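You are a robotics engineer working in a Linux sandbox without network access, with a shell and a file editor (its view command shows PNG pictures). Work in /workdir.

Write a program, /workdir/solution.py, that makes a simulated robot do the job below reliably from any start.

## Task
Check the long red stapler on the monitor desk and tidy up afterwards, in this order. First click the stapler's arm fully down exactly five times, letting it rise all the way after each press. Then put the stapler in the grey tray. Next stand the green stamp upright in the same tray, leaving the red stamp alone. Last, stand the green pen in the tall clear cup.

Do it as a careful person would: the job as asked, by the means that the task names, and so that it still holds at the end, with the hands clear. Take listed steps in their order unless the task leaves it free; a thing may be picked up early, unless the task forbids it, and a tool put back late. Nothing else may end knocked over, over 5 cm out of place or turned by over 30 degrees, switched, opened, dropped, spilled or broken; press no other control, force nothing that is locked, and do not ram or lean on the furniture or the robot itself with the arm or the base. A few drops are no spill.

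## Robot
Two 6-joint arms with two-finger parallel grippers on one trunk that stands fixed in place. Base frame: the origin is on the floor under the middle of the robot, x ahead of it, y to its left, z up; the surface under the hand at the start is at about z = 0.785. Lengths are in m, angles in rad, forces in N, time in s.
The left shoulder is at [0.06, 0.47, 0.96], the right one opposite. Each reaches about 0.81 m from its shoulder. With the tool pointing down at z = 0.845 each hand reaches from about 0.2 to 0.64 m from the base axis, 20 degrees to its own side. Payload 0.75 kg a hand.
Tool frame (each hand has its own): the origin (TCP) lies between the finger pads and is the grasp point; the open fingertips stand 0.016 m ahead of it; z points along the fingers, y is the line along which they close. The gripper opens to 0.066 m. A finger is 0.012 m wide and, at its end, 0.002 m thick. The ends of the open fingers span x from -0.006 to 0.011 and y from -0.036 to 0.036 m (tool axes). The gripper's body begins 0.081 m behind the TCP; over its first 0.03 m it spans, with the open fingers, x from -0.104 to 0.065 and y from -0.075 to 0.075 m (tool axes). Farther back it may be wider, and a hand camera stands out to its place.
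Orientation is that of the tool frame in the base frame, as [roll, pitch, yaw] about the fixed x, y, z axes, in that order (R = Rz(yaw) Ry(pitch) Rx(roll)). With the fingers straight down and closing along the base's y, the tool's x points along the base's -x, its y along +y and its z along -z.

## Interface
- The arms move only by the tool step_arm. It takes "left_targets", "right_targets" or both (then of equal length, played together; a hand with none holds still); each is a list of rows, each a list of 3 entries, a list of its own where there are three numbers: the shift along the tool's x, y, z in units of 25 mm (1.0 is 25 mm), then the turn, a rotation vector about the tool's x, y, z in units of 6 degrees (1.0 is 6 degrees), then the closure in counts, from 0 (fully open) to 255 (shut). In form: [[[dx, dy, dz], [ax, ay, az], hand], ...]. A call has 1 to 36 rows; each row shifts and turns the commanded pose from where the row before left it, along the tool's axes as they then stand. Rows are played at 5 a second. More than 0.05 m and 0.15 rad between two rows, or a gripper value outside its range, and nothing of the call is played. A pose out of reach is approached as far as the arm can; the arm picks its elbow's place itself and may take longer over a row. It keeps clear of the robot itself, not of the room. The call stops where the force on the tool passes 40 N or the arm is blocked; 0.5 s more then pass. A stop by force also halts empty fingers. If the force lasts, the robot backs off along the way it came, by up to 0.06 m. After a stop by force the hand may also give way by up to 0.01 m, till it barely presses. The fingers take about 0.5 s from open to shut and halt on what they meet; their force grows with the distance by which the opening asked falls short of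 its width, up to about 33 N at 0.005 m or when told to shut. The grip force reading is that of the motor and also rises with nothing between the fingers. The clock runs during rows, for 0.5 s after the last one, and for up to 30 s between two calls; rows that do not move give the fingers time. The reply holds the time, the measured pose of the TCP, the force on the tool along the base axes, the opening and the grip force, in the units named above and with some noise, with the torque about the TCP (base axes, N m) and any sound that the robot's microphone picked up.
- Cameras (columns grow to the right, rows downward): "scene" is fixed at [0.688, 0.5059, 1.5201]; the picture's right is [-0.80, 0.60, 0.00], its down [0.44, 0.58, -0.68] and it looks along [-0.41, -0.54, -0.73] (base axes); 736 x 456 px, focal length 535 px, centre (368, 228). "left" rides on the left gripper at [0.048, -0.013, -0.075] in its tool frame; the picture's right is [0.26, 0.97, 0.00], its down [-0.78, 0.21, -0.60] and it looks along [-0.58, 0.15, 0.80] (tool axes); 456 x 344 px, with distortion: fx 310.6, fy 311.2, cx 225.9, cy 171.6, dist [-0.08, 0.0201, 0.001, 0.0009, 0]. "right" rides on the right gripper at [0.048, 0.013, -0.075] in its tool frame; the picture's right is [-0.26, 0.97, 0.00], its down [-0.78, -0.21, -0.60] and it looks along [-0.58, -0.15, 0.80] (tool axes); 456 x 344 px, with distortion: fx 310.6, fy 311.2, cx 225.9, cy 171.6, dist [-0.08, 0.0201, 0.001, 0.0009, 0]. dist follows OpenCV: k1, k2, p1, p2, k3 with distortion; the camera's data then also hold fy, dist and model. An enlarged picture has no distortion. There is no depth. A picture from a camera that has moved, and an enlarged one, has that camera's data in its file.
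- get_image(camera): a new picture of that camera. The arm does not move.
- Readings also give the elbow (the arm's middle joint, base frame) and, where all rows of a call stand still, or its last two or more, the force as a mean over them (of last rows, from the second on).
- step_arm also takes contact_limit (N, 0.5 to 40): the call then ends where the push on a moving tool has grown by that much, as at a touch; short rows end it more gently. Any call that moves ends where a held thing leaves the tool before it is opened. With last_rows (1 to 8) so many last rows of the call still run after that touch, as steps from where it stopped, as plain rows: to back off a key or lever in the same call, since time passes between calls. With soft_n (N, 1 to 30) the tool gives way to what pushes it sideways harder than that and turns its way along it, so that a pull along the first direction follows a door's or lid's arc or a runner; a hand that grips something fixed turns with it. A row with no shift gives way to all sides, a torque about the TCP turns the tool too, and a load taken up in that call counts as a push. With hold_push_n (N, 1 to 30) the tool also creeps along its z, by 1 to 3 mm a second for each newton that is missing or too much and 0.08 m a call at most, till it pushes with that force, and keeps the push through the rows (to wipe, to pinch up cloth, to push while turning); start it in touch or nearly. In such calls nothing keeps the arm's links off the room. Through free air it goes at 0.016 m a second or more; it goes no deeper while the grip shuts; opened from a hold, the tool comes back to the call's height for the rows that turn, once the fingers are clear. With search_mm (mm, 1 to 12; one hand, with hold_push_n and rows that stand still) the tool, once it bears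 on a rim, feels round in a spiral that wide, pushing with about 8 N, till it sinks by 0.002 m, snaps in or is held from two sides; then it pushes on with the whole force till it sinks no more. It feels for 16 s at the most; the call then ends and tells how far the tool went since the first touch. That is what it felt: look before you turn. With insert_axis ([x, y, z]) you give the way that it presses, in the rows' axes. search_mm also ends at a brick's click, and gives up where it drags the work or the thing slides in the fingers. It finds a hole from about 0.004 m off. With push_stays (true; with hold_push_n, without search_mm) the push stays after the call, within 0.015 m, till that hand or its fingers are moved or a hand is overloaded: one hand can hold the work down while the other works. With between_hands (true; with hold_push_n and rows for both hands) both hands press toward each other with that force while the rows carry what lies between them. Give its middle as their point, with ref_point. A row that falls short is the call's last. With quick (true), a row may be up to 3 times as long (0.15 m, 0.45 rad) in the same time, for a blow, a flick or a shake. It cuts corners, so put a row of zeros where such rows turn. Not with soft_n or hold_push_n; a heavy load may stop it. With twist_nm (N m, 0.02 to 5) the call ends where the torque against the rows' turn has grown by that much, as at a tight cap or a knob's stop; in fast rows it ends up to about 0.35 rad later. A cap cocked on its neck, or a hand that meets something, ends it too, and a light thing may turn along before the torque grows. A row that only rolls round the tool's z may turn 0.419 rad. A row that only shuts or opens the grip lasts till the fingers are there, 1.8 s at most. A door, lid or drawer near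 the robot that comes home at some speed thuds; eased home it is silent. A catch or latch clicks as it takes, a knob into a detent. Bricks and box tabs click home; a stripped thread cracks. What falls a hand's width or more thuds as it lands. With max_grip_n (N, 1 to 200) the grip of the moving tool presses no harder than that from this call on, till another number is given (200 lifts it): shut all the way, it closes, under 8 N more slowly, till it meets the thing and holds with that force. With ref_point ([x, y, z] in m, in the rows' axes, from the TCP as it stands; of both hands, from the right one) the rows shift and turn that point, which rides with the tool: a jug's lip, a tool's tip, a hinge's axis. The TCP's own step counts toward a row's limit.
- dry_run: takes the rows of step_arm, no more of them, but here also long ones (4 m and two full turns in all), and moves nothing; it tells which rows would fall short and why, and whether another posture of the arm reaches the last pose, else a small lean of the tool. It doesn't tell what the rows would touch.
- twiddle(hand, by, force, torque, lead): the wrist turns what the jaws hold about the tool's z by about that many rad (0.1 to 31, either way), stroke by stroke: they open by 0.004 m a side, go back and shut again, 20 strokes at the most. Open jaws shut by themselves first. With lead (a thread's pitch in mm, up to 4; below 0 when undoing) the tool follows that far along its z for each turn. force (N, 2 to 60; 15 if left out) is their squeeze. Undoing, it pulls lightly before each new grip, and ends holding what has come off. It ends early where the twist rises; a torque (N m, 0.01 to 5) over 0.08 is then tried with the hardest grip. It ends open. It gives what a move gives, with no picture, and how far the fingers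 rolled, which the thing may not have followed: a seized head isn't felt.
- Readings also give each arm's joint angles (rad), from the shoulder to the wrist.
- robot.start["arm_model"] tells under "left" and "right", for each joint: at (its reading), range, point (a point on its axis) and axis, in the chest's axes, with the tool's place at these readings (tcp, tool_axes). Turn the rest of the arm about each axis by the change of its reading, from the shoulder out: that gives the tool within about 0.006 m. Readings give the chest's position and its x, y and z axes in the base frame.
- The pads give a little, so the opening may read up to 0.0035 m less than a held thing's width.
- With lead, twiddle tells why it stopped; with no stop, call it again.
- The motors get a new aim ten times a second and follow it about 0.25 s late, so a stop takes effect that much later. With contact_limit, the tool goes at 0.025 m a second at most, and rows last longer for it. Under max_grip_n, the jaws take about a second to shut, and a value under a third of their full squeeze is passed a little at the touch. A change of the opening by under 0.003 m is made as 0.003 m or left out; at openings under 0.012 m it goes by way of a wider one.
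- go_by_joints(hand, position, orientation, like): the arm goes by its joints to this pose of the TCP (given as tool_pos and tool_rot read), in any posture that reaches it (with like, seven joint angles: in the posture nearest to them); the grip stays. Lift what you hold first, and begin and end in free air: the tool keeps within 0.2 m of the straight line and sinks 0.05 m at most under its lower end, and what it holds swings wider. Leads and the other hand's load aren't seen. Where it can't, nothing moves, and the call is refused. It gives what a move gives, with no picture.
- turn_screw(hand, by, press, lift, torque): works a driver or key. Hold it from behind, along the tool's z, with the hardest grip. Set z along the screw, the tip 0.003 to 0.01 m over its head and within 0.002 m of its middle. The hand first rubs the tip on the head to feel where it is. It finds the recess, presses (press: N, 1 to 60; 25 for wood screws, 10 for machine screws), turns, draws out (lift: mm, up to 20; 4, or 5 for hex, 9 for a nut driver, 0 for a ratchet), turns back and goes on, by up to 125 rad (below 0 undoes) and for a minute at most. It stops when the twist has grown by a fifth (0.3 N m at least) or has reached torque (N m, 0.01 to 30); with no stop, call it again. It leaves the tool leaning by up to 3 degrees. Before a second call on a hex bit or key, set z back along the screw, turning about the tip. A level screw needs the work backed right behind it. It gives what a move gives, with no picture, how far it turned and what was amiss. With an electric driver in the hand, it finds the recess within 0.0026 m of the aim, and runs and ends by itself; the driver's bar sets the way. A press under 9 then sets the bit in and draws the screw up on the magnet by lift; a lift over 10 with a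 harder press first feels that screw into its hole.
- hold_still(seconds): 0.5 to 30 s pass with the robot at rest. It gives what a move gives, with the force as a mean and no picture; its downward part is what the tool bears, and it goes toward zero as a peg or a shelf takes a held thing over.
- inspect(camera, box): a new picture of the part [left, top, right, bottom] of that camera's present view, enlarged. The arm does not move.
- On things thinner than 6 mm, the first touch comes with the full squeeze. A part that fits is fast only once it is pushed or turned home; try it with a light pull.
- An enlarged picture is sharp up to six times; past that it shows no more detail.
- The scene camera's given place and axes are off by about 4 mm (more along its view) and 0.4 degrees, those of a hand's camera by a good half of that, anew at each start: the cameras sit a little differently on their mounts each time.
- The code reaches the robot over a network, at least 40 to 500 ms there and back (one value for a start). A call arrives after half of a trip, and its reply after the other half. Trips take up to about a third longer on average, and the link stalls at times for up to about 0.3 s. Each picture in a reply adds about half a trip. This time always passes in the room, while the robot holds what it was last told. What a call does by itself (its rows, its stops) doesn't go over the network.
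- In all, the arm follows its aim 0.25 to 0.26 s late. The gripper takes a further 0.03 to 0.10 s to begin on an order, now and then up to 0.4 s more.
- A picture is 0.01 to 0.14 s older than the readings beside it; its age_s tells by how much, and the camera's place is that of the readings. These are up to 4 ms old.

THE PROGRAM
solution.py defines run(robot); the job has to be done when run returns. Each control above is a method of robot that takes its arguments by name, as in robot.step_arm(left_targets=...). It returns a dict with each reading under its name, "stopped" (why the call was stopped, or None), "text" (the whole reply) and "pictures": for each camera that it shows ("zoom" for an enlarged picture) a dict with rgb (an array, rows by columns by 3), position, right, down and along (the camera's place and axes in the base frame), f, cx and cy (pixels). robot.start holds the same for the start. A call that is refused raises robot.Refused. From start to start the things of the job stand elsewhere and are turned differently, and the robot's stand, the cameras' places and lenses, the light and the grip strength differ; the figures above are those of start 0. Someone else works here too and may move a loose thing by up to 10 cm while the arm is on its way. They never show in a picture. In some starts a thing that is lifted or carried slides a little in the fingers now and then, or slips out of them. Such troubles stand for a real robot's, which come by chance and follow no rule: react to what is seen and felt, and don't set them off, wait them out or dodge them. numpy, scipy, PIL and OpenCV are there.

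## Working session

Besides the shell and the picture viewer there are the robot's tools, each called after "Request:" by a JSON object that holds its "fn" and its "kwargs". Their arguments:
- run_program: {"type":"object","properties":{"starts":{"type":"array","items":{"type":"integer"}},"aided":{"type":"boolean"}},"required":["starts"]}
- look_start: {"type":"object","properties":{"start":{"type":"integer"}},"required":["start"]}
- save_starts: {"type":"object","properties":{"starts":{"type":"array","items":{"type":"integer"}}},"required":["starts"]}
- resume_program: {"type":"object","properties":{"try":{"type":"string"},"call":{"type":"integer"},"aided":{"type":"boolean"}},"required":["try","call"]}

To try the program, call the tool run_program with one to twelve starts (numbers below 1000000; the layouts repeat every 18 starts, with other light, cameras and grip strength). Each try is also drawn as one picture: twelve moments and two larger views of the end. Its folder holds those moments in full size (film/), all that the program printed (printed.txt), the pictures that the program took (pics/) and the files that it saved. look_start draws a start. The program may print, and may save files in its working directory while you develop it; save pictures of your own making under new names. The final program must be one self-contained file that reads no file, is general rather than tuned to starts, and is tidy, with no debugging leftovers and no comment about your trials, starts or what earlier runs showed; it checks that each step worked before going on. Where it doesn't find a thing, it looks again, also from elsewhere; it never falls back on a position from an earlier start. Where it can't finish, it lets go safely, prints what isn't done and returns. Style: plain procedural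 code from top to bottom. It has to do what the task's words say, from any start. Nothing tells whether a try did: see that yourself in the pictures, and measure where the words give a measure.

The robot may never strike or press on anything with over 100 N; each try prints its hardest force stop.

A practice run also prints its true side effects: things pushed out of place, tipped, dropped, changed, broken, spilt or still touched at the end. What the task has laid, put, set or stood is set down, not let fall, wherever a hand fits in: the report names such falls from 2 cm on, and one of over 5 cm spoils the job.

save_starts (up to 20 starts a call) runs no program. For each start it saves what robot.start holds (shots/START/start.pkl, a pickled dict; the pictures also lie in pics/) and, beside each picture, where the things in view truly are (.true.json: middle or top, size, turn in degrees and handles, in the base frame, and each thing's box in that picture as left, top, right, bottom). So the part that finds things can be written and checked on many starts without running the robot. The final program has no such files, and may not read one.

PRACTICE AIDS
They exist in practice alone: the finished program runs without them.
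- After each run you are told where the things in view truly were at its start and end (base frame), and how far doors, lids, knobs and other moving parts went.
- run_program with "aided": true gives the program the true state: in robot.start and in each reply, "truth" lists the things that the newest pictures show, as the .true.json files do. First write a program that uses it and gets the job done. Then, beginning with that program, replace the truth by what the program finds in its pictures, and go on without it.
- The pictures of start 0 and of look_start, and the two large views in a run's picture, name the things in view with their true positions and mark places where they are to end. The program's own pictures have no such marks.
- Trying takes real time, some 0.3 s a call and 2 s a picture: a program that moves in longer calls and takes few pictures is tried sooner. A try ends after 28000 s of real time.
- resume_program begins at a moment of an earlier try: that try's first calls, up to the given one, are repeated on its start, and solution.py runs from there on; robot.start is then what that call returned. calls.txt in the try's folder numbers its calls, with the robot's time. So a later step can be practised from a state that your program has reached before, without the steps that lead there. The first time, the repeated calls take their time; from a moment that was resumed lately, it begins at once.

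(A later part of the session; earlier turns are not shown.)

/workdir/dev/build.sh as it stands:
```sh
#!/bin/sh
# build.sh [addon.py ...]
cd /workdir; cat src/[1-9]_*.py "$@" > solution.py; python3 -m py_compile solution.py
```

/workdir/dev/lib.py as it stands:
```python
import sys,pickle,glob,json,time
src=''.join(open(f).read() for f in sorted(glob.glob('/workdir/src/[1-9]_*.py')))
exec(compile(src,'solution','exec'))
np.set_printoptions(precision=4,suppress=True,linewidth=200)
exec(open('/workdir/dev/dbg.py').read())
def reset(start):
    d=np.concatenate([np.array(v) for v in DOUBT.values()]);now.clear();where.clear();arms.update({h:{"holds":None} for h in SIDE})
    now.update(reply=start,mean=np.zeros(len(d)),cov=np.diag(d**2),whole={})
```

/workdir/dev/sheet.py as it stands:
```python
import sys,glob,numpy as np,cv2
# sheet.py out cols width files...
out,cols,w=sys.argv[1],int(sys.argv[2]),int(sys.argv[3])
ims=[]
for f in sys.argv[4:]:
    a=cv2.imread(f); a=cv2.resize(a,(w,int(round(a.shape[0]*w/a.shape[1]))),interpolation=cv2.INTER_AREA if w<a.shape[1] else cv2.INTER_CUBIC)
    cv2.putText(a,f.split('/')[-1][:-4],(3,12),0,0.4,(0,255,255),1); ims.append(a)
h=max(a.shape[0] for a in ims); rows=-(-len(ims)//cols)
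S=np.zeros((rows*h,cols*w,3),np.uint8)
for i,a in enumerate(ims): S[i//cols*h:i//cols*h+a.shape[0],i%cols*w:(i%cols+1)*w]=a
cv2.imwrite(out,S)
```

```bash
cd /workdir; grep -n "== tidy pen" runs/015_start64/log.txt | head -2; awk '/== tidy pen/{f=1} f' runs/015_start64/log.txt | cut -c1-230 | head -90
```

```text
252: 335.5 c222 == tidy pen
368: 429.0 c287 == tidy pen
 335.5 c222 == tidy pen
 335.5 c222 == find cup
 335.5 c223  see v081 scene f1882 pen+71/72 red+95/59 cup+100/91
 335.5 c223  look cup True moved [-0.5  0.6  0. ] [0.  0.  0.2] at [458.4 253.5 785. ] err 
 335.5 c223 == find pen
 335.5 c224  see v082 scene f1844 tra?73/17 pen+73/102 cup?100/25
 335.5 c224  look pen True moved [ 0.  0. -0.] [ 0. -0.  0.] at [400.5  59.2 789.9] err 
 335.5 c225  see v083 scene f607 sta+95/100 gre+100/100 tra+72/91 pen+69/100 red+100/59 cup+98/84
 335.5 c225 PLAN pen left tilt 10 turn 180 [30.3  0.  13.1] 
 335.5 c225 == pick_up pen
 340.5 c226  travel r [ 216.3 -242.2 1124. ] miss [-0.5  1.5  3.5] 0.2deg q [ 1.  -0.6  2.  -0.   1.3  0. ] w65.9
 347.2 c228  travel l [364.1  44.1 852.1] miss [-0.3  0.7  3.6] 0.3deg q [-1.   0.7  1.3  0.2  1.2 -1.5] w28.1
 347.2 c229  see v084 left f292 pen+125/67
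 347.2 c230  see v085 scene f1844 tra?57/11 pen+73/102 cup?100/25
 347.2 c230  look pen True moved [0.  0.2 0. ] [-0.  0. -0.] at [400.5  59.1 790. ] err 
 349.9 c231  reach l [368.7  46.2 824.6] miss [-0.7 -0.2 -0.7] 0.5deg F [-0.1 -1.   4.4] w28.1
 349.9 c232  see v086 left f292 pen+125/67
 349.9 c232  look pen True moved [0.  0.1 0. ] [-0.  0. -0.] at [400.5  59.2 790. ] err 
 355.8 c236  reach l [372.3  47.7 802.9] miss [-2.  -0.4 -0.6] 0.3deg F [ 6.5 -4.6  1.1] w28.9
 359.4 c239  fingers l 0 ->8.6 32.1
 363.2 c241  reach l [371.7  49.1 828.2] miss [0.8 0.2 1. ] 0.1deg F [ 11.2 -17.6  -4.8] w8.6
 363.2 c241 == set_down pen
 363.2 c244  see v087 left f292 
 363.2 c244  see v088 scene f1820 tra?25/12 pen+87/72
 363.2 c244  see v089 right f919 tra?100/2
 363.2 c244  look pen True moved [-3.   3.9  1. ] [-1.6  2.5 -2.2] TCP in thing [34.2  0.7 12.3] held
 365.8 c245  travel r [ 197.  -221.6 1139.4] miss [ 1.  -0.5  0.2] 0.4deg q [ 1.1 -0.6  2.  -0.   1.1  0. ] w65.9
 365.8 c245 == find cup
 365.8 c246  see v090 scene f1882 pen+82/59 red+100/59 cup+100/91
 365.8 c246  look cup True moved [-0.1  0.2  0. ] [0.  0.  0.1] at [458.7 253.3 785. ] err 
 383.8 c249  travel l [448.3 246.6 990.2] miss [-1.6  0.5 -1.1] 0.3deg q [-1.   0.4  1.8  1.4  1.5  1. ] w8.2
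 383.8 c250  see v091 scene f1882 pen+89/70 red+92/59 cup+98/69
 383.8 c250  look cup True moved [-0.  0.  0.] [ 0.   0.  -0.1] at [458.6 253.4 785. ] err 
 383.8 c253  see v092 left f292 
 383.8 c253  see v093 scene f1275 tra?69/20 pen+92/70 red+97/59 cup+100/69
 383.8 c253  see v094 right f1142 pen?0/39 red+100/58 cup?100/34
 383.8 c253  see v095 left f292 
 383.8 c253  see v096 scene f1275 tra?69/20 pen+96/73 red+97/59 cup+100/67
 383.8 c253  see v097 right f1142 pen?0/28 red+100/58 cup?100/34
 383.8 c253  see v098 left f292 
 383.8 c253  see v099 scene f1275 tra?69/20 pen+125/70 red+95/59 cup+100/67
 383.8 c253  see v100 right f1142 pen?0/36 red+100/58 cup?100/34
 383.8 c253  see v101 left f292 
 383.8 c253  see v102 scene f1275 tra?69/20 pen+125/72 red+97/59 cup+100/67
 383.8 c253  see v103 right f1142 pen?0/34 red+100/58 cup?100/34
 383.8 c253  see v104 left f292 
 383.8 c253  see v105 scene f1275 tra?69/20 pen+65/105 red+95/59 cup+100/64
 383.8 c253  see v106 right f1142 pen?0/20 red+100/58 cup?100/34
 383.8 c253  see v107 left f292 
 383.8 c253  see v108 scene f1275 tra?69/20 pen+122/72 red+95/59 cup+100/67
 383.8 c253  see v109 right f1142 pen?0/33 red+100/58 cup?100/34
 383.8 c253  see v110 left f292 
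 383.8 c253  see v111 scene f1275 tra?69/20 pen+125/72 red+97/59 cup+100/67
 383.8 c253  see v112 right f1142 pen?0/31 red+100/58 cup?100/34
 383.8 c253  see v113 left f292 
 383.8 c253  see v114 scene f1275 tra?69/20 pen+125/72 red+95/59 cup+100/67
 383.8 c253  see v115 right f1142 pen-0/44 red+100/58 cup?100/34
 383.8 c253  look pen True moved [ 2.3  0.6 28.2] [ 1.7 18.5 -4.3] TCP in thing [48.8 -1.1 26.1] held
 392.6 c255  reach l [ 438.5  237.6 1004.9] miss [0.4 0.4 0.1] 0.4deg F [-1.3 -1.3 -6.9] w8.2
 394.6 c256  reach l [438.5 237.6 979.9] miss [ 0.1 -0.3 -0.2] 0.1deg F [ 1.1 -1.9  4.8] w8.2
 394.6 c257  see v116 scene f1892 pen+122/70 red+100/59 cup+96/84
 394.6 c257  look cup True moved [-0.  0.  0.] [ 0.   0.  -0.1] at [459.5 253.1 785.1] err 
 394.6 c260  see v117 left f292 
 394.6 c260  see v118 scene f1333 tra?57/11 pen+122/70 red+89/59 cup+96/83
 394.6 c260  see v119 right f1160 pen?52/72 red+100/100 cup?100/44
 394.6 c260  see v120 left f292 
 394.6 c260  see v121 scene f1333 tra?57/11 pen+122/70 red+89/59 cup+96/83
 394.6 c260  see v122 right f1160 pen?54/72 red+100/100 cup?100/44
 394.6 c260  see v123 left f292 
 394.6 c260  see v124 scene f1333 tra?57/11 pen+119/97 red+89/59 cup+96/83
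 394.6 c260  see v125 right f1160 pen-43/73 red+100/100 cup?100/44
 394.6 c260  see v126 left f292 
 394.6 c260  see v127 scene f1333 tra?57/11 pen+122/67 red+89/59 cup+94/84
 394.6 c260  see v128 right f1160 pen?48/73 red+100/100 cup?100/44
 394.6 c260  see v129 left f292 
 394.6 c260  see v130 scene f1333 tra?57/11 pen+119/70 red+89/59 cup+94/84
 394.6 c260  see v131 right f1160 pen?64/67 red+100/100 cup?100/48
 394.6 c260  see v132 left f292 
 394.6 c260  see v133 scene f1333 tra?57/11 pen+122/72 red+89/59 cup+96/83
 394.6 c260  see v134 right f1160 pen+125/61 red+100/100 cup?100/48
 394.6 c260  see v135 left f292 
 394.6 c260  see v136 scene f1333 tra?57/11 pen+119/70 red+87/59 cup+96/83
 394.6 c260  see v137 right f1160 pen?60/69 red+100/100 cup?100/45
 394.6 c260  see v138 left f292 
 394.6 c260  see v139 scene f1333 tra?57/11 pen+122/70 red+87/59 cup+96/83
 394.6 c260  see v140 right f1160 pen?48/69 red+100/100 cup?100/44
 394.6 c260  look pen True moved [10.7 -2.1 -7.7] [ 1.3 23.5  7. ] TCP in thing [42.6  0.7  8.7] held
 407.2 c264  reach l [452.8 248.4 973.7] miss [1.2 0.3 1.7] 0.5deg F [-2.5  1.3 -5.4] w8.2
 412.2 c266  reach l [452.8 248.4 903.7] miss [-0.1 -0.   0. ] 0.2deg F [ 9.  -6.2 -2.2] w8.2
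 415.2 c269  fingers l 0.028 ->28.1 0.0
```

```bash
cd /workdir && awk '/== click_stapler/{f=1} /== tidy stapler/{exit} f' runs/015_start58/log.txt | grep -v " see " | cut -c1-200 | head -120
```

```text
  50.1 c27 == click_stapler
  50.1 c27 == find stapler
  50.1 c28  look stapler True moved [ 0.  0. -0.] [-0. -0.  0.] at [397.2   1.4 784.9] err 
  52.8 c30  travel r [ 218.5 -245.5 1121.8] miss [0.8 1.3 0.4] 0.3deg q [ 1.  -0.5  1.9 -0.   1.3  0. ] w66.0
  57.7 c31  travel l [406.9  40.4 911.1] miss [ 0.2 -0.7 -0.4] 0.2deg q [-0.9  0.6  1.2  0.1  1.1 -0.5] w66.0
  57.7 c33  look stapler True moved [ 0.1 -0.2  0. ] [-0. -0. -0.] at [396.8   1.3 785. ] err 
  62.2 c35  reach l [407.   40.3 873.1] miss [ 0.3  0.8 -0.2] 0.3deg F [ 2.  -1.2  5.3] w0.0
  62.2 c36  look stapler True moved [-0. -0. -0.] [-0.  0. -0.] at [396.8   1.3 784.9] err 
  62.2 c36 press left touch z 861.1
  64.1 c37    z 862.4 [406.6  38.6] aim-read -9.9 [ 2.7 -4.9  6.8]
  64.1 c37  reach l [407.   40.2 861.1] miss [ 0.4  1.7 -1.3] 0.4deg F [ 2.7 -4.9  6.8] w0.0
  66.1 c38    z 844.9 [407.4  42.9] aim-read -14.3 [ 2.  -3.2  8.8]
  66.1 c38  reach l [407.7  44.2 840.3] miss [ 0.3  1.2 -4.6] 0.6deg F [ 2.  -3.2  8.8] w0.0
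  67.3 c39    z 844.3 [407.7  42.6] aim-read -17.6 [ 2.  -5.1 17.6]
  67.3 c39 click 1
  72.6 c42  reach l [407.   40.2 873.1] miss [-0.   0.4 -0.6] 0.1deg F [ 15.8 -20.8  -1.5] w0.0
  72.6 c43  look stapler True moved [ 0.2 -0.6 -0. ] [-0.   0.  -0.1] at [397.    0.7 784.9] err 
  72.6 c43 press left touch z 861.1
  74.5 c44    z 860.1 [406.8  40.5] aim-read -9.2 [ 3.4 -4.7  6.6]
  74.5 c44  reach l [407.4  39.6 861.1] miss [ 0.5 -0.8  1. ] 0.1deg F [ 3.4 -4.7  6.6] w0.0
  76.5 c45    z 841.5 [408.2  41.5] aim-read -10.1 [ 2.3 -3.9  6.1]
  76.5 c45  reach l [408.   43.5 840.3] miss [-0.2  2.  -1.2] 0.1deg F [ 2.3 -3.9  6.1] w0.0
  77.7 c46    z 837.2 [408.2  41.9] aim-read -9.8 [ 3.5 -5.5  6.3]
  77.7 c46 !! press the stapler's arm was not felt on its stop
  77.7 c46 == back_off left
  81.0 c47    z 888.2 [398.3  47.3] aim-read 15.0 [ 11.2 -15.3  -4.4]
  81.0 c47  reach l [396.5  47.5 885.5] miss [-1.9  0.2 -2.7] 0.5deg F [ 11.2 -15.3  -4.4] w0.0
  85.8 c48    z 1124.4 [223.4 258.6] aim-read 5.7 [ 0.9 -3.7 -9.7]
  85.8 c48  travel l [ 225.5  253.9 1117.8] miss [ 2.1 -4.7 -6.6] 1.8deg q [-0.9 -0.5  1.9 -0.   1.4  0. ] w0.0
  88.1 c49    z 1124.5 [223.7 259.3] aim-read 5.6 [ 0.   1.5 -4.2]
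  88.1 c49 == back_off right
  88.1 c49 == click_stapler
  88.1 c49 == find stapler
  88.1 c52  look stapler False moved [-0.  -0.2  0. ] [-0. -0. -0.] at [397.    0.5 784.9] err 
  90.5 c53    z 1122.0 [221.1 248.9] aim-read -7.1 [0.9 1.2 7.5]
  90.5 c53  travel l [ 221.9  248.9 1120.5] miss [ 0.8  0.  -1.5] 0.5deg q [-0.9 -0.5  1.9  0.   1.3  0. ] w66.0
  90.5 c53  travel r [ 218.8 -245.7 1121.8] miss [1.9 2.  1. ] 0.2deg q [ 1.  -0.5  1.9 -0.   1.3  0. ] w66.0
  90.5 c56  look stapler False moved [-0.1 -0.1  0. ] [-0. -0. -0.] at [396.9   0.4 785. ] err 
  90.5 c60  search scene stapler False True [348.   61.4 784.9]
  90.5 c63  look stapler True moved [-0.3  0.1 -0.1] [-0.  0.  0.] at [347.7  61.5 784.9] err 
  96.0 c65    z 1125.2 [ 191.2 -226.2] aim-read 3.7 [3.2 4.1 1.6]
  96.0 c65  travel r [ 191.7 -227.  1124.2] miss [ 0.5 -0.8 -1. ] 0.4deg q [ 1.1 -0.6  1.9 -0.   1.3  0. ] w66.0
 100.5 c66    z 908.4 [370.3  91.1] aim-read -4.4 [-14.7  17.5  -3.1]
 100.5 c66  travel l [370.8  93.4 909.4] miss [0.5 2.4 1. ] 0.5deg q [-0.9  0.5  1.3 -0.   1.3  0.2] w66.0
 100.5 c68  look stapler True moved [ 0.3 -0.2 -0. ] [ 0.   0.  -0.1] at [347.8  61.3 784.9] err 
 102.5 c69    z 908.2 [370.3  91. ] aim-read -4.5 [-10.   12.   -1.5]
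 105.1 c70    z 873.6 [372.1  92.8] aim-read -8.8 [ 3.2 -3.6  6.8]
 106.3 c71    z 871.0 [371.3  92.5] aim-read -8.4 [ 4.1 -3.9  5.7]
 106.3 c71  reach l [371.1  93.2 871.4] miss [-0.2  0.7  0.4] 0.2deg F [ 4.1 -3.9  5.7] w0.0
 106.3 c72  look stapler True moved [-0.  0.  0.] [-0.  0.  0.] at [347.7  61.3 784.9] err 
 106.3 c72 press left touch z 859.4
 108.2 c73    z 860.1 [370.7  93.4] aim-read -9.0 [ 2.4 -4.6  6.4]
 108.2 c73  reach l [371.1  93.2 859.4] miss [ 0.4 -0.2 -0.7] 0.2deg F [ 2.4 -4.6  6.4] w0.0
 110.3 c74    z 842.9 [374.1  96.1] aim-read -13.3 [ 1.8 -2.  12.2]
 110.3 c74  reach l [373.2  96.6 838.6] miss [-0.9  0.5 -4.4] 0.2deg F [ 1.8 -2.  12.2] w0.0
 111.5 c75    z 842.8 [374.5  95.9] aim-read -17.1 [ 2.7 -2.6 19.6]
 111.5 c75 click 2
 115.5 c77  reach l [371.1  93.2 871.4] miss [ 0.6 -0.8  1.5] 0.7deg F [-1.3  1.2 -9.3] w0.0
 115.5 c78  look stapler True moved [ 0.2 -0.  -0. ] [-0.   0.  -0.1] at [347.9  61.3 784.9] err 
 115.5 c78 press left touch z 859.4
 117.4 c79    z 857.8 [372.8  92.5] aim-read -7.5 [ 4.7 -6.2  6.5]
 117.4 c79  reach l [371.3  93.2 859.4] miss [-1.5  0.7  1.5] 0.2deg F [ 4.7 -6.2  6.5] w0.0
 119.2 c80    z 844.1 [374.8  95.5] aim-read -12.9 [ 3.2 -3.9  9.8]
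 119.2 c80  reach l [373.4  96.6 838.6] miss [-1.4  1.  -5.6] 0.6deg F [ 3.2 -3.9  9.8] w0.0
 120.4 c81    z 842.5 [374.9  96.1] aim-read -15.3 [ 3.4 -3.5 14. ]
 121.6 c82    z 842.5 [375.3  95.8] aim-read -19.2 [ 3.3 -2.1 21.3]
 121.6 c82 click 3
 123.8 c83  reach l [371.3  93.2 871.4] miss [-0.3 -0.6  0.2] 0.2deg F [ 0.8  0.5 -9.6] w0.0
 123.8 c84  look stapler True moved [ 0.1 -0.7 -0. ] [-0.   0.  -0.1] at [348.   60.6 784.9] err 
 123.8 c84 press left touch z 859.4
 125.7 c85    z 860.5 [370.9  92. ] aim-read -8.6 [ 1.8 -1.3  5.7]
 125.7 c85  reach l [371.5  92.4 859.4] miss [ 0.6  0.4 -1.1] 0.4deg F [ 1.8 -1.3  5.7] w0.0
 127.8 c86    z 843.5 [373.8  95.1] aim-read -13.5 [ 1.4 -3.5 11.1]
 127.8 c86  reach l [373.6  95.8 838.6] miss [-0.2  0.7 -4.9] 0.2deg F [ 1.4 -3.5 11.1] w0.0
 129.0 c87    z 842.8 [374.2  94.7] aim-read -16.8 [ 1.9 -3.2 18.1]
 129.0 c87 click 4
 131.2 c88  reach l [371.5  92.4 871.4] miss [-0.7 -0.8  0.1] 0.5deg F [ -1.8   3.3 -10.6] w0.0
 131.2 c89  look stapler True moved [ 0.2 -0.3 -0. ] [-0.   0.  -0.1] at [348.2  60.2 784.9] err 
 131.2 c89 press left touch z 859.4
 133.1 c90    z 860.8 [372.7  92.2] aim-read -10.1 [ 3.8 -2.9  6.7]
 133.1 c90  reach l [371.7  92.  859.4] miss [-1.  -0.2 -1.4] 0.3deg F [ 3.8 -2.9  6.7] w0.0
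 135.1 c91    z 843.4 [375.   95.4] aim-read -14.8 [ 3.6 -2.8 10.4]
 135.1 c91  reach l [373.9  95.4 838.5] miss [-1.2 -0.  -4.9] 0.3deg F [ 3.6 -2.8 10.4] w0.0
 136.4 c92    z 842.9 [375.3  95.3] aim-read -18.3 [-2.2  1.9 16.6]
 136.4 c92 click 5
 138.6 c93  reach l [371.7  92.  871.4] miss [0.9 0.9 0.7] 0.4deg F [-3.   1.6 -9.2] w0.0
 138.6 c94  look stapler True moved [ 0.3  0.1 -0. ] [-0.  0. -0.] at [348.5  60.3 784.9] err 
 140.7 c95  reach l [372.1  92.1 909.3] miss [ 0.9 -0.1 -1.5] 0.2deg F [-1.3  1.1 -9. ] w0.0
 145.2 c96  travel l [ 217.4  253.  1112.6] miss [ 0.8 -4.9 -5.3] 1.2deg q [-0.9 -0.5  1.9 -0.   1.4  0. ] w0.0
```

```bash
cd /workdir && awk '/== tidy pen/{f=1} f' runs/015_start64/log.txt | cut -c1-230 | sed -n 90,135p; R=runs/015_start64; python3 dev/sheet.py dev/s.png 4 456 $R/v087.jpg $R/v088.jpg $R/v089.jpg $R/v091.jpg $R/v093.jpg $R/v094.jpg $R/v099.jpg $R/v100.jpg $R/v114.jpg $R/v115.jpg $R/v118.jpg $R/v119.jpg $R/v133.jpg $R/v134.jpg $R/v139.jpg $R/v140.jpg
```

```text
 415.2 c269  fingers l 0.028 ->28.1 0.0
 418.4 c270  reach l [428.4 232.6 943.6] miss [-1.8  0.7  3.1] 0.5deg F [ 2.6 -0.6 -8.1] w28.1
 425.1 c271  travel l [ 291.6  344.6 1107.4] miss [ 3.1 -2.1 -1.6] 1.1deg q [-0.5 -0.5  1.9 -0.   1.5 -0. ] w28.1
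 426.5 c272 == find cup
 426.5 c273  see v141 scene f1882 pen-27/96 red+97/59 cup+95/94
 426.5 c273  look cup True moved [-1.2 -2.8  0. ] [ 0.  -0.   0.1] at [458.9 250.1 785.1] err 
 426.5 c273 == find pen
 426.5 c274  see v142 scene f1464 pen-25/97 red+100/59 cup+97/94
 426.5 c275  see v143 left f706 pen-0/67 red+100/108 cup+94/83
 426.5 c276  see v144 right f1216 pen?49/72 red+100/130 cup+93/94
 426.5 c276  look pen False moved [0. 0. 0.] [0. 0. 0.] at [460.5 253.  861.1] err 
 429.0 c277  travel l [ 291.6  344.6 1107.4] miss [ 2.5 -1.1  3. ] 0.7deg q [-0.5 -0.5  1.9 -0.   1.5  0. ] w65.9
 429.0 c277  travel r [ 197.4 -221.9 1139.5] miss [ 2.8 -0.   0.7] 0.3deg q [ 1.1 -0.7  2.  -0.   1.1  0. ] w65.9
 429.0 c278  see v145 scene f1464 pen-26/97 red+97/59 cup+98/94
 429.0 c279  see v146 left f703 pen-0/69 red+100/108 cup+96/83
 429.0 c280  see v147 right f1216 pen?49/72 red+100/130 cup+93/94
 429.0 c280  look pen False moved [0. 0. 0.] [0. 0. 0.] at [460.5 253.  861.1] err 
 429.0 c283  search scene pen False False 
 429.0 c284  see v148 left f812 pen+125/105 red+100/130 cup+90/92
 429.0 c284  search left pen False True [525.4 334.1 790. ]
 429.0 c285  see v149 left f807 pen+125/105 red+100/130 cup+92/92
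 429.0 c286  see v150 right f1374 pen?64/94 red+100/130 cup+86/100
 429.0 c286  look pen True moved [ 0.1 -0.3 -0.2] [ 0. -0. -0.] at [525.5 333.8 789.8] err 
 429.0 c287  see v151 scene f607 sta+100/100 gre+100/100 tra+69/91 red+100/59 cup+98/94
 429.0 c287 !! plan_grasp no hand can take the pen
 429.0 c287 == back_off left
 429.0 c287 == back_off right
 429.0 c287 == tidy pen
 429.0 c287 == find cup
 429.0 c288  see v152 scene f1895 red+100/59 cup+97/100
 429.0 c288  look cup True moved [ 0.1  0.2 -0. ] [ 0.  -0.   0.1] at [458.5 249.6 785.2] err 
 429.0 c288 == find pen
 429.0 c289  see v153 left f807 pen+125/105 red+100/130 cup+90/92
 429.0 c289  look pen True moved [-0.   0.1 -0. ] [-0.  0.  0.] at [525.5 333.9 789.8] err 
 429.0 c290  see v154 scene f607 sta+100/100 gre+100/100 tra+69/91 red+100/59 cup+100/94
 429.0 c290 !! plan_grasp no hand can take the pen
 429.0 c290 == back_off left
 429.0 c290 == back_off right
 429.0 c290 == tidy pen
 429.0 c290 == find cup
 429.0 c291  see v155 scene f1892 red+100/59 cup+94/100
 429.0 c291  look cup True moved [0.  0.2 0. ] [ 0.  -0.   0.1] at [458.6 249.7 785.1] err 
 429.0 c291 == find pen
 429.0 c292  see v156 left f807 pen+125/105 red+100/130 cup+90/92
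 429.0 c292  look pen True moved [-0.   0.1 -0. ] [-0.  0.  0.] at [525.5 334.  789.8] err 
 429.0 c293  see v157 scene f607 sta+100/100 gre+100/100 tra+71/91 red+100/59 cup+100/94
```

View /workdir/dev/s.png

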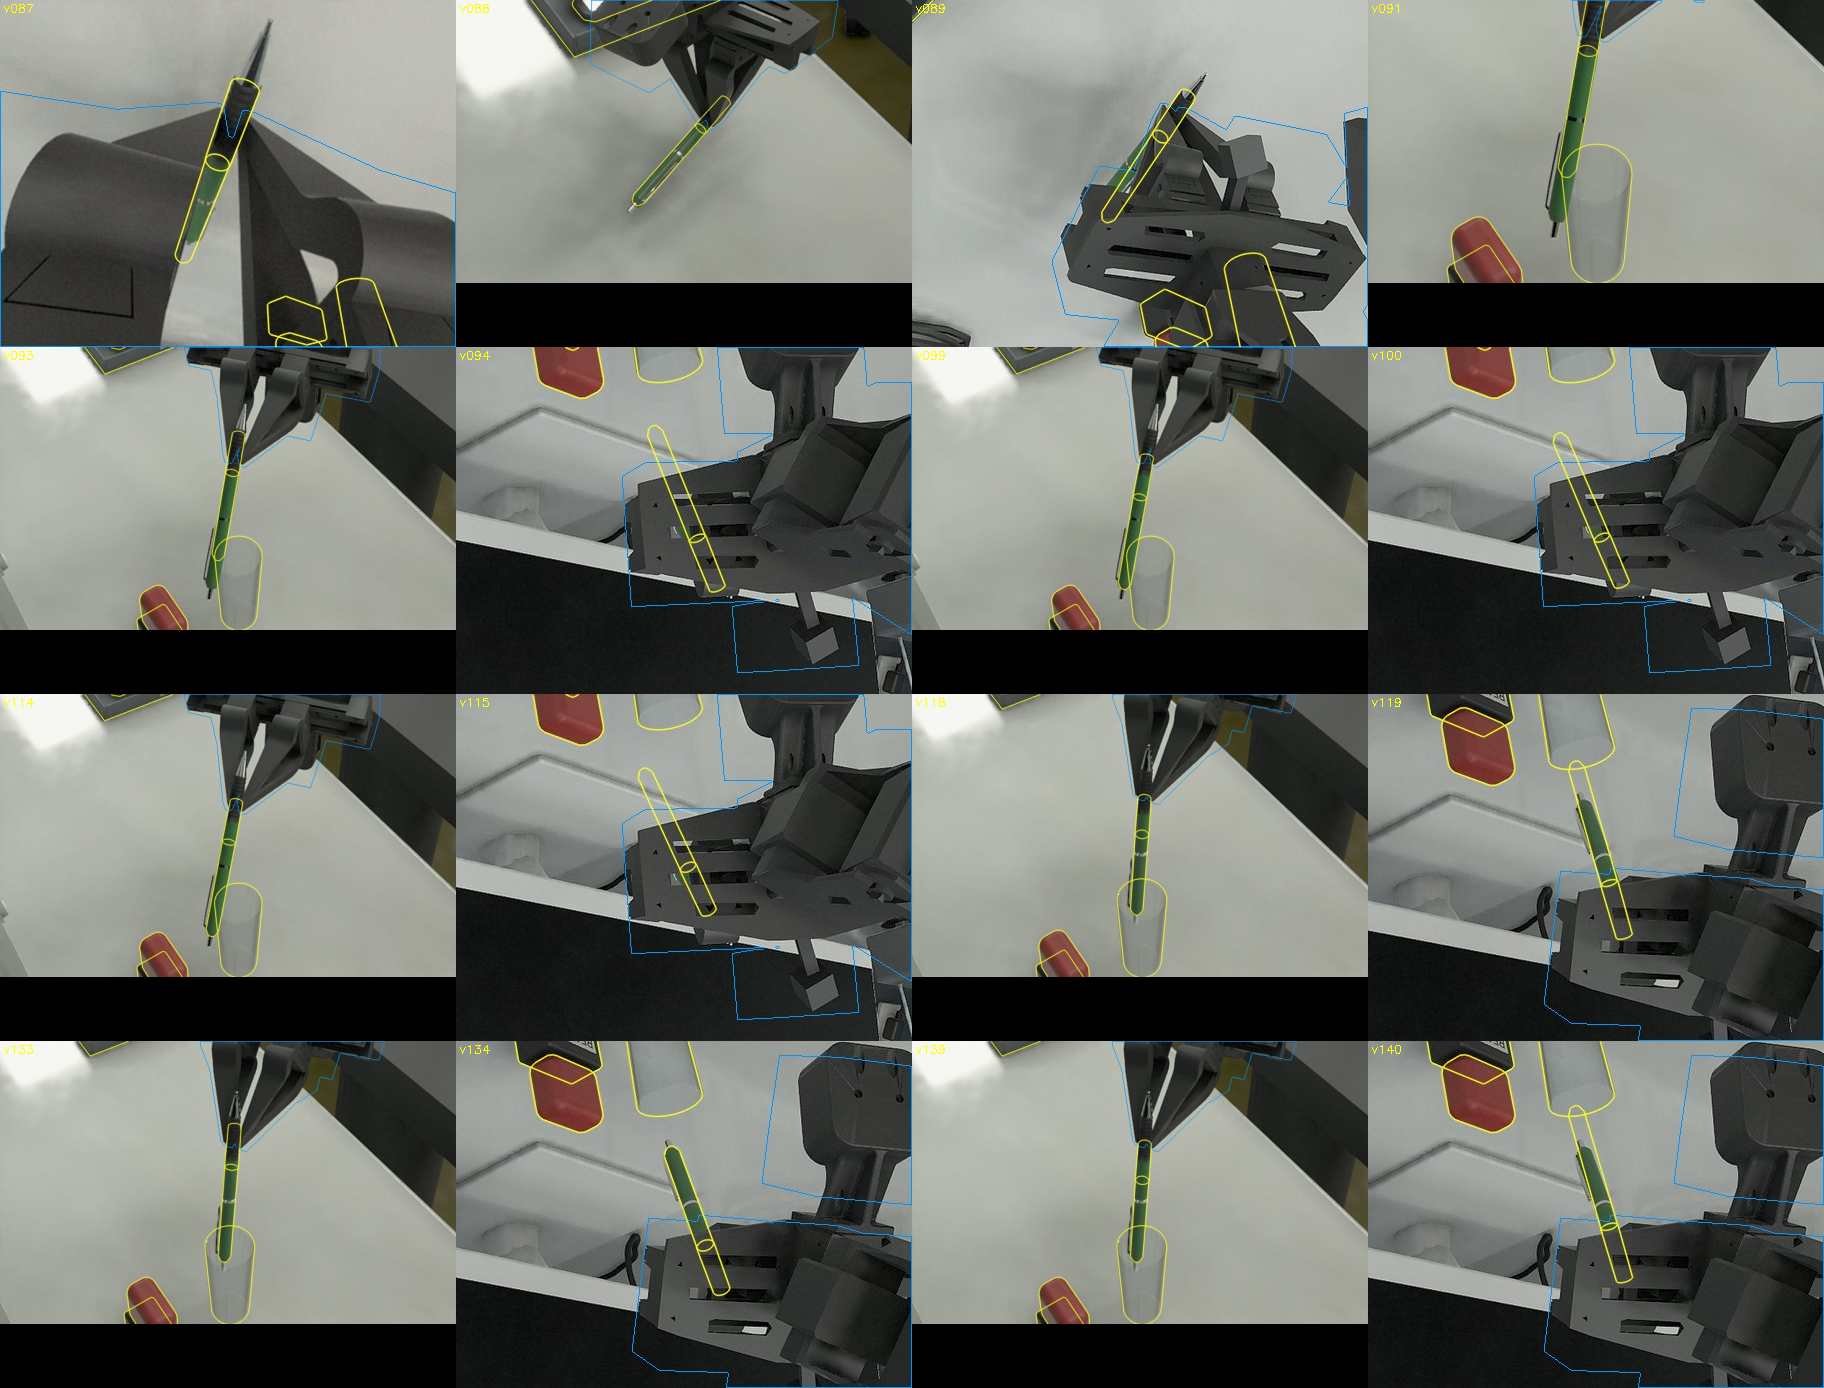

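```bash
cd /workdir && ls runs/015_start64/film; tail -n +245 runs/015_start64/calls.txt | head -40 | cut -c1-200; cat dev/snap.py dev/t43.py
```

```text
00_0s.png
01_26s.png
02_51s.png
03_73s.png
04_94s.png
05_121s.png
06_146s.png
07_186s.png
08_238s.png
09_308s.png
10_366s.png
11_444s.png
245 365.8 s step_arm
246 365.9 s inspect
247 374.5 s step_arm
248 382.1 s step_arm
249 383.8 s step_arm
250 383.8 s inspect
251 384.1 s inspect
252 384.3 s inspect
253 384.5 s inspect
254 391.4 s step_arm
255 392.6 s step_arm
256 394.6 s step_arm
257 394.7 s inspect
258 394.9 s inspect
259 395.1 s inspect
260 395.3 s inspect
261 403.4 s step_arm
262 404.8 s step_arm
263 406.0 s step_arm
264 407.2 s step_arm
265 411.0 s step_arm
266 412.2 s step_arm
267 413.2 s step_arm
268 414.2 s step_arm
269 415.2 s step_arm
270 418.4 s step_arm
271 425.1 s step_arm
272 426.5 s step_arm
273 426.6 s inspect
274 426.9 s inspect
275 427.2 s inspect
276 427.4 s inspect
277 429.0 s step_arm
278 429.1 s inspect
279 429.4 s inspect
280 429.7 s inspect
281 429.9 s inspect
282 430.1 s inspect
283 430.3 s inspect
284 430.7 s inspect
from lib import *
import lib,functools,os
@functools.lru_cache(None)
def snaps(run):return {s['n']:s for s in pickle.load(open(f'/workdir/runs/{run}/snaps.pkl','rb'))}
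def pf(run,i):return sorted(glob.glob(f'/workdir/runs/{run}/pics/*_zoom.png'),key=lambda f:int(f.split('/')[-1].split('_')[0]))[i-1]
def pic(run,i):return cv2.imread(pf(run,i))[:,:,::-1].copy()
def restore(run,n):
    s=snaps(run)[n];now.clear();where.clear();where.update({k:x.copy() for k,x in s['where'].items()})
    now.update(s['env'],reply=s['reply'],mean=s['mean'].copy(),cov=s['cov'].copy());arms.update({h:dict(a) for h,a in s['arms'].items()})
    rgb=pic(run,s['pic']);return dict(s['view'],rgb=rgb,maps=look_maps(rgb),hidden=cv2.imdecode(s['hidden'],0))
def whole(run,i,cam='scene'):
    j=json.load(open(pf(run,i)[:-3]+'json'));j={k:np.array(x) if isinstance(x,list) else x for k,x in j.items()};j['rgb']=pic(run,i);return view_of(cam,j)
def G(g):return ' '.join('%s %.2f'%(k,x) for k,x in g.items())
from snap import *
run=sys.argv[1]
for first in map(int,sys.argv[2:]):
    ns=[first];S=snaps(run)
    while ns[-1]+1 in S and S[ns[-1]+1]['view']['camera'] not in [S[n]['view']['camera'] for n in ns] and len(ns)<3:ns.append(ns[-1]+1)
    views=[restore(run,n) for n in ns[::-1]][::-1]
    h=[h for h in SIDE if arms[h]['holds']][0];name=arms[h]['holds'];g0=arms[h]['grip'];t=time.time()
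    fg=lib.fit_grip
    def f(n,g,v):
        r=fg(n,g,v);d=twist_between(g0,r[0]);print('   ',np.round(d[:3]*1e3),np.round(d[3:]/DEG),['%.0f/%.0f'%(x['met']*100,x['seen']*100) for x in r[1]]);return r
    lib.fit_grip=f;measure_grip(name,views);lib.fit_grip=fg
    d=twist_between(g0,arms[h]['grip']);print(ns,name,np.round(d[:3]*1e3),np.round(d[3:]/DEG),'%.1fs'%(time.time()-t))
    cv2.imwrite('dev/g%d.jpg'%first,np.hstack([cv2.resize(draw(v),(460,330)) for v in views])[:,:,::-1])
```

View /workdir/runs/015_start64/film.png

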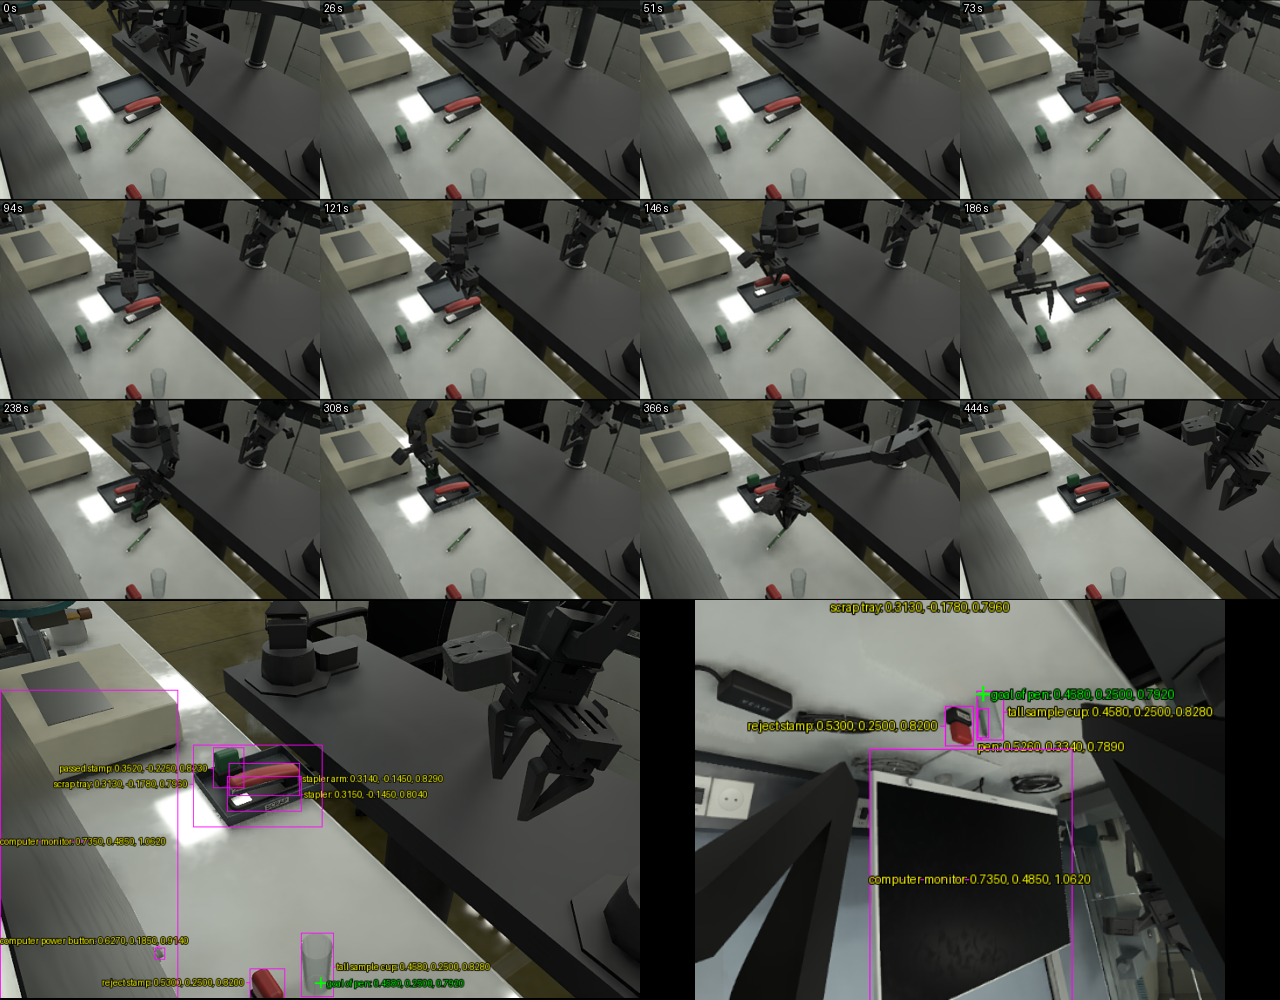

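```bash
cd /workdir && dev/build.sh dev/dbg.py dev/log.py; cat dev/lib.py | head -20; python3 dev/t43.py 015_start64 87 92 117; python3 dev/sheet.py dev/s.png 1 1380 dev/g87.jpg dev/g92.jpg dev/g117.jpg
```

```text
import sys,pickle,glob,json,time
src=''.join(open(f).read() for f in sorted(glob.glob('/workdir/src/[1-9]_*.py')))
exec(compile(src,'solution','exec'))
np.set_printoptions(precision=4,suppress=True,linewidth=200)
exec(open('/workdir/dev/dbg.py').read())
def reset(start):
    d=np.concatenate([np.array(v) for v in DOUBT.values()]);now.clear();where.clear();arms.update({h:{"holds":None} for h in SIDE})
    now.update(reply=start,mean=np.zeros(len(d)),cov=np.diag(d**2),whole={})
    [-3.  4.  1.] [-2.  3. -2.] ['87/72']
[87, 88, 89] pen [-3.  4.  1.] [-2.  3. -2.] 0.1s
    [ 7.  1. 19.] [-0. 25. -1.] ['96/73', '0/28']
    [ 2.  1. 28.] [ 2. 19. -4.] ['125/72', '0/34']
    [-1. -0. 38.] [-1. 37.  2.] ['65/105']
    [ 4.  1. 27.] [ 1. 22. -3.] ['125/72', '0/31']
    [-8.  4. 23.] [-1. 22. -3.] ['125/72', '0/44']
[92, 93, 94] pen [ 2.  1. 28.] [ 2. 19. -4.] 2.0s
    [ 3. -1.  4.] [ 1.  7. -1.] ['122/70', '54/72']
    [ 1. -1.  6.] [ 1.  4. -3.] ['122/67', '48/73']
    [11. -2. -8.] [ 1. 24.  7.] ['122/72', '125/61']
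    [ 4. -2.  2.] [ 1.  9. -1.] ['119/70', '60/69']
    [-2. -0.  3.] [ 0.  8. -0.] ['122/70', '48/69']
[117, 118, 119] pen [11. -2. -8.] [ 1. 24.  7.] 2.3s
```

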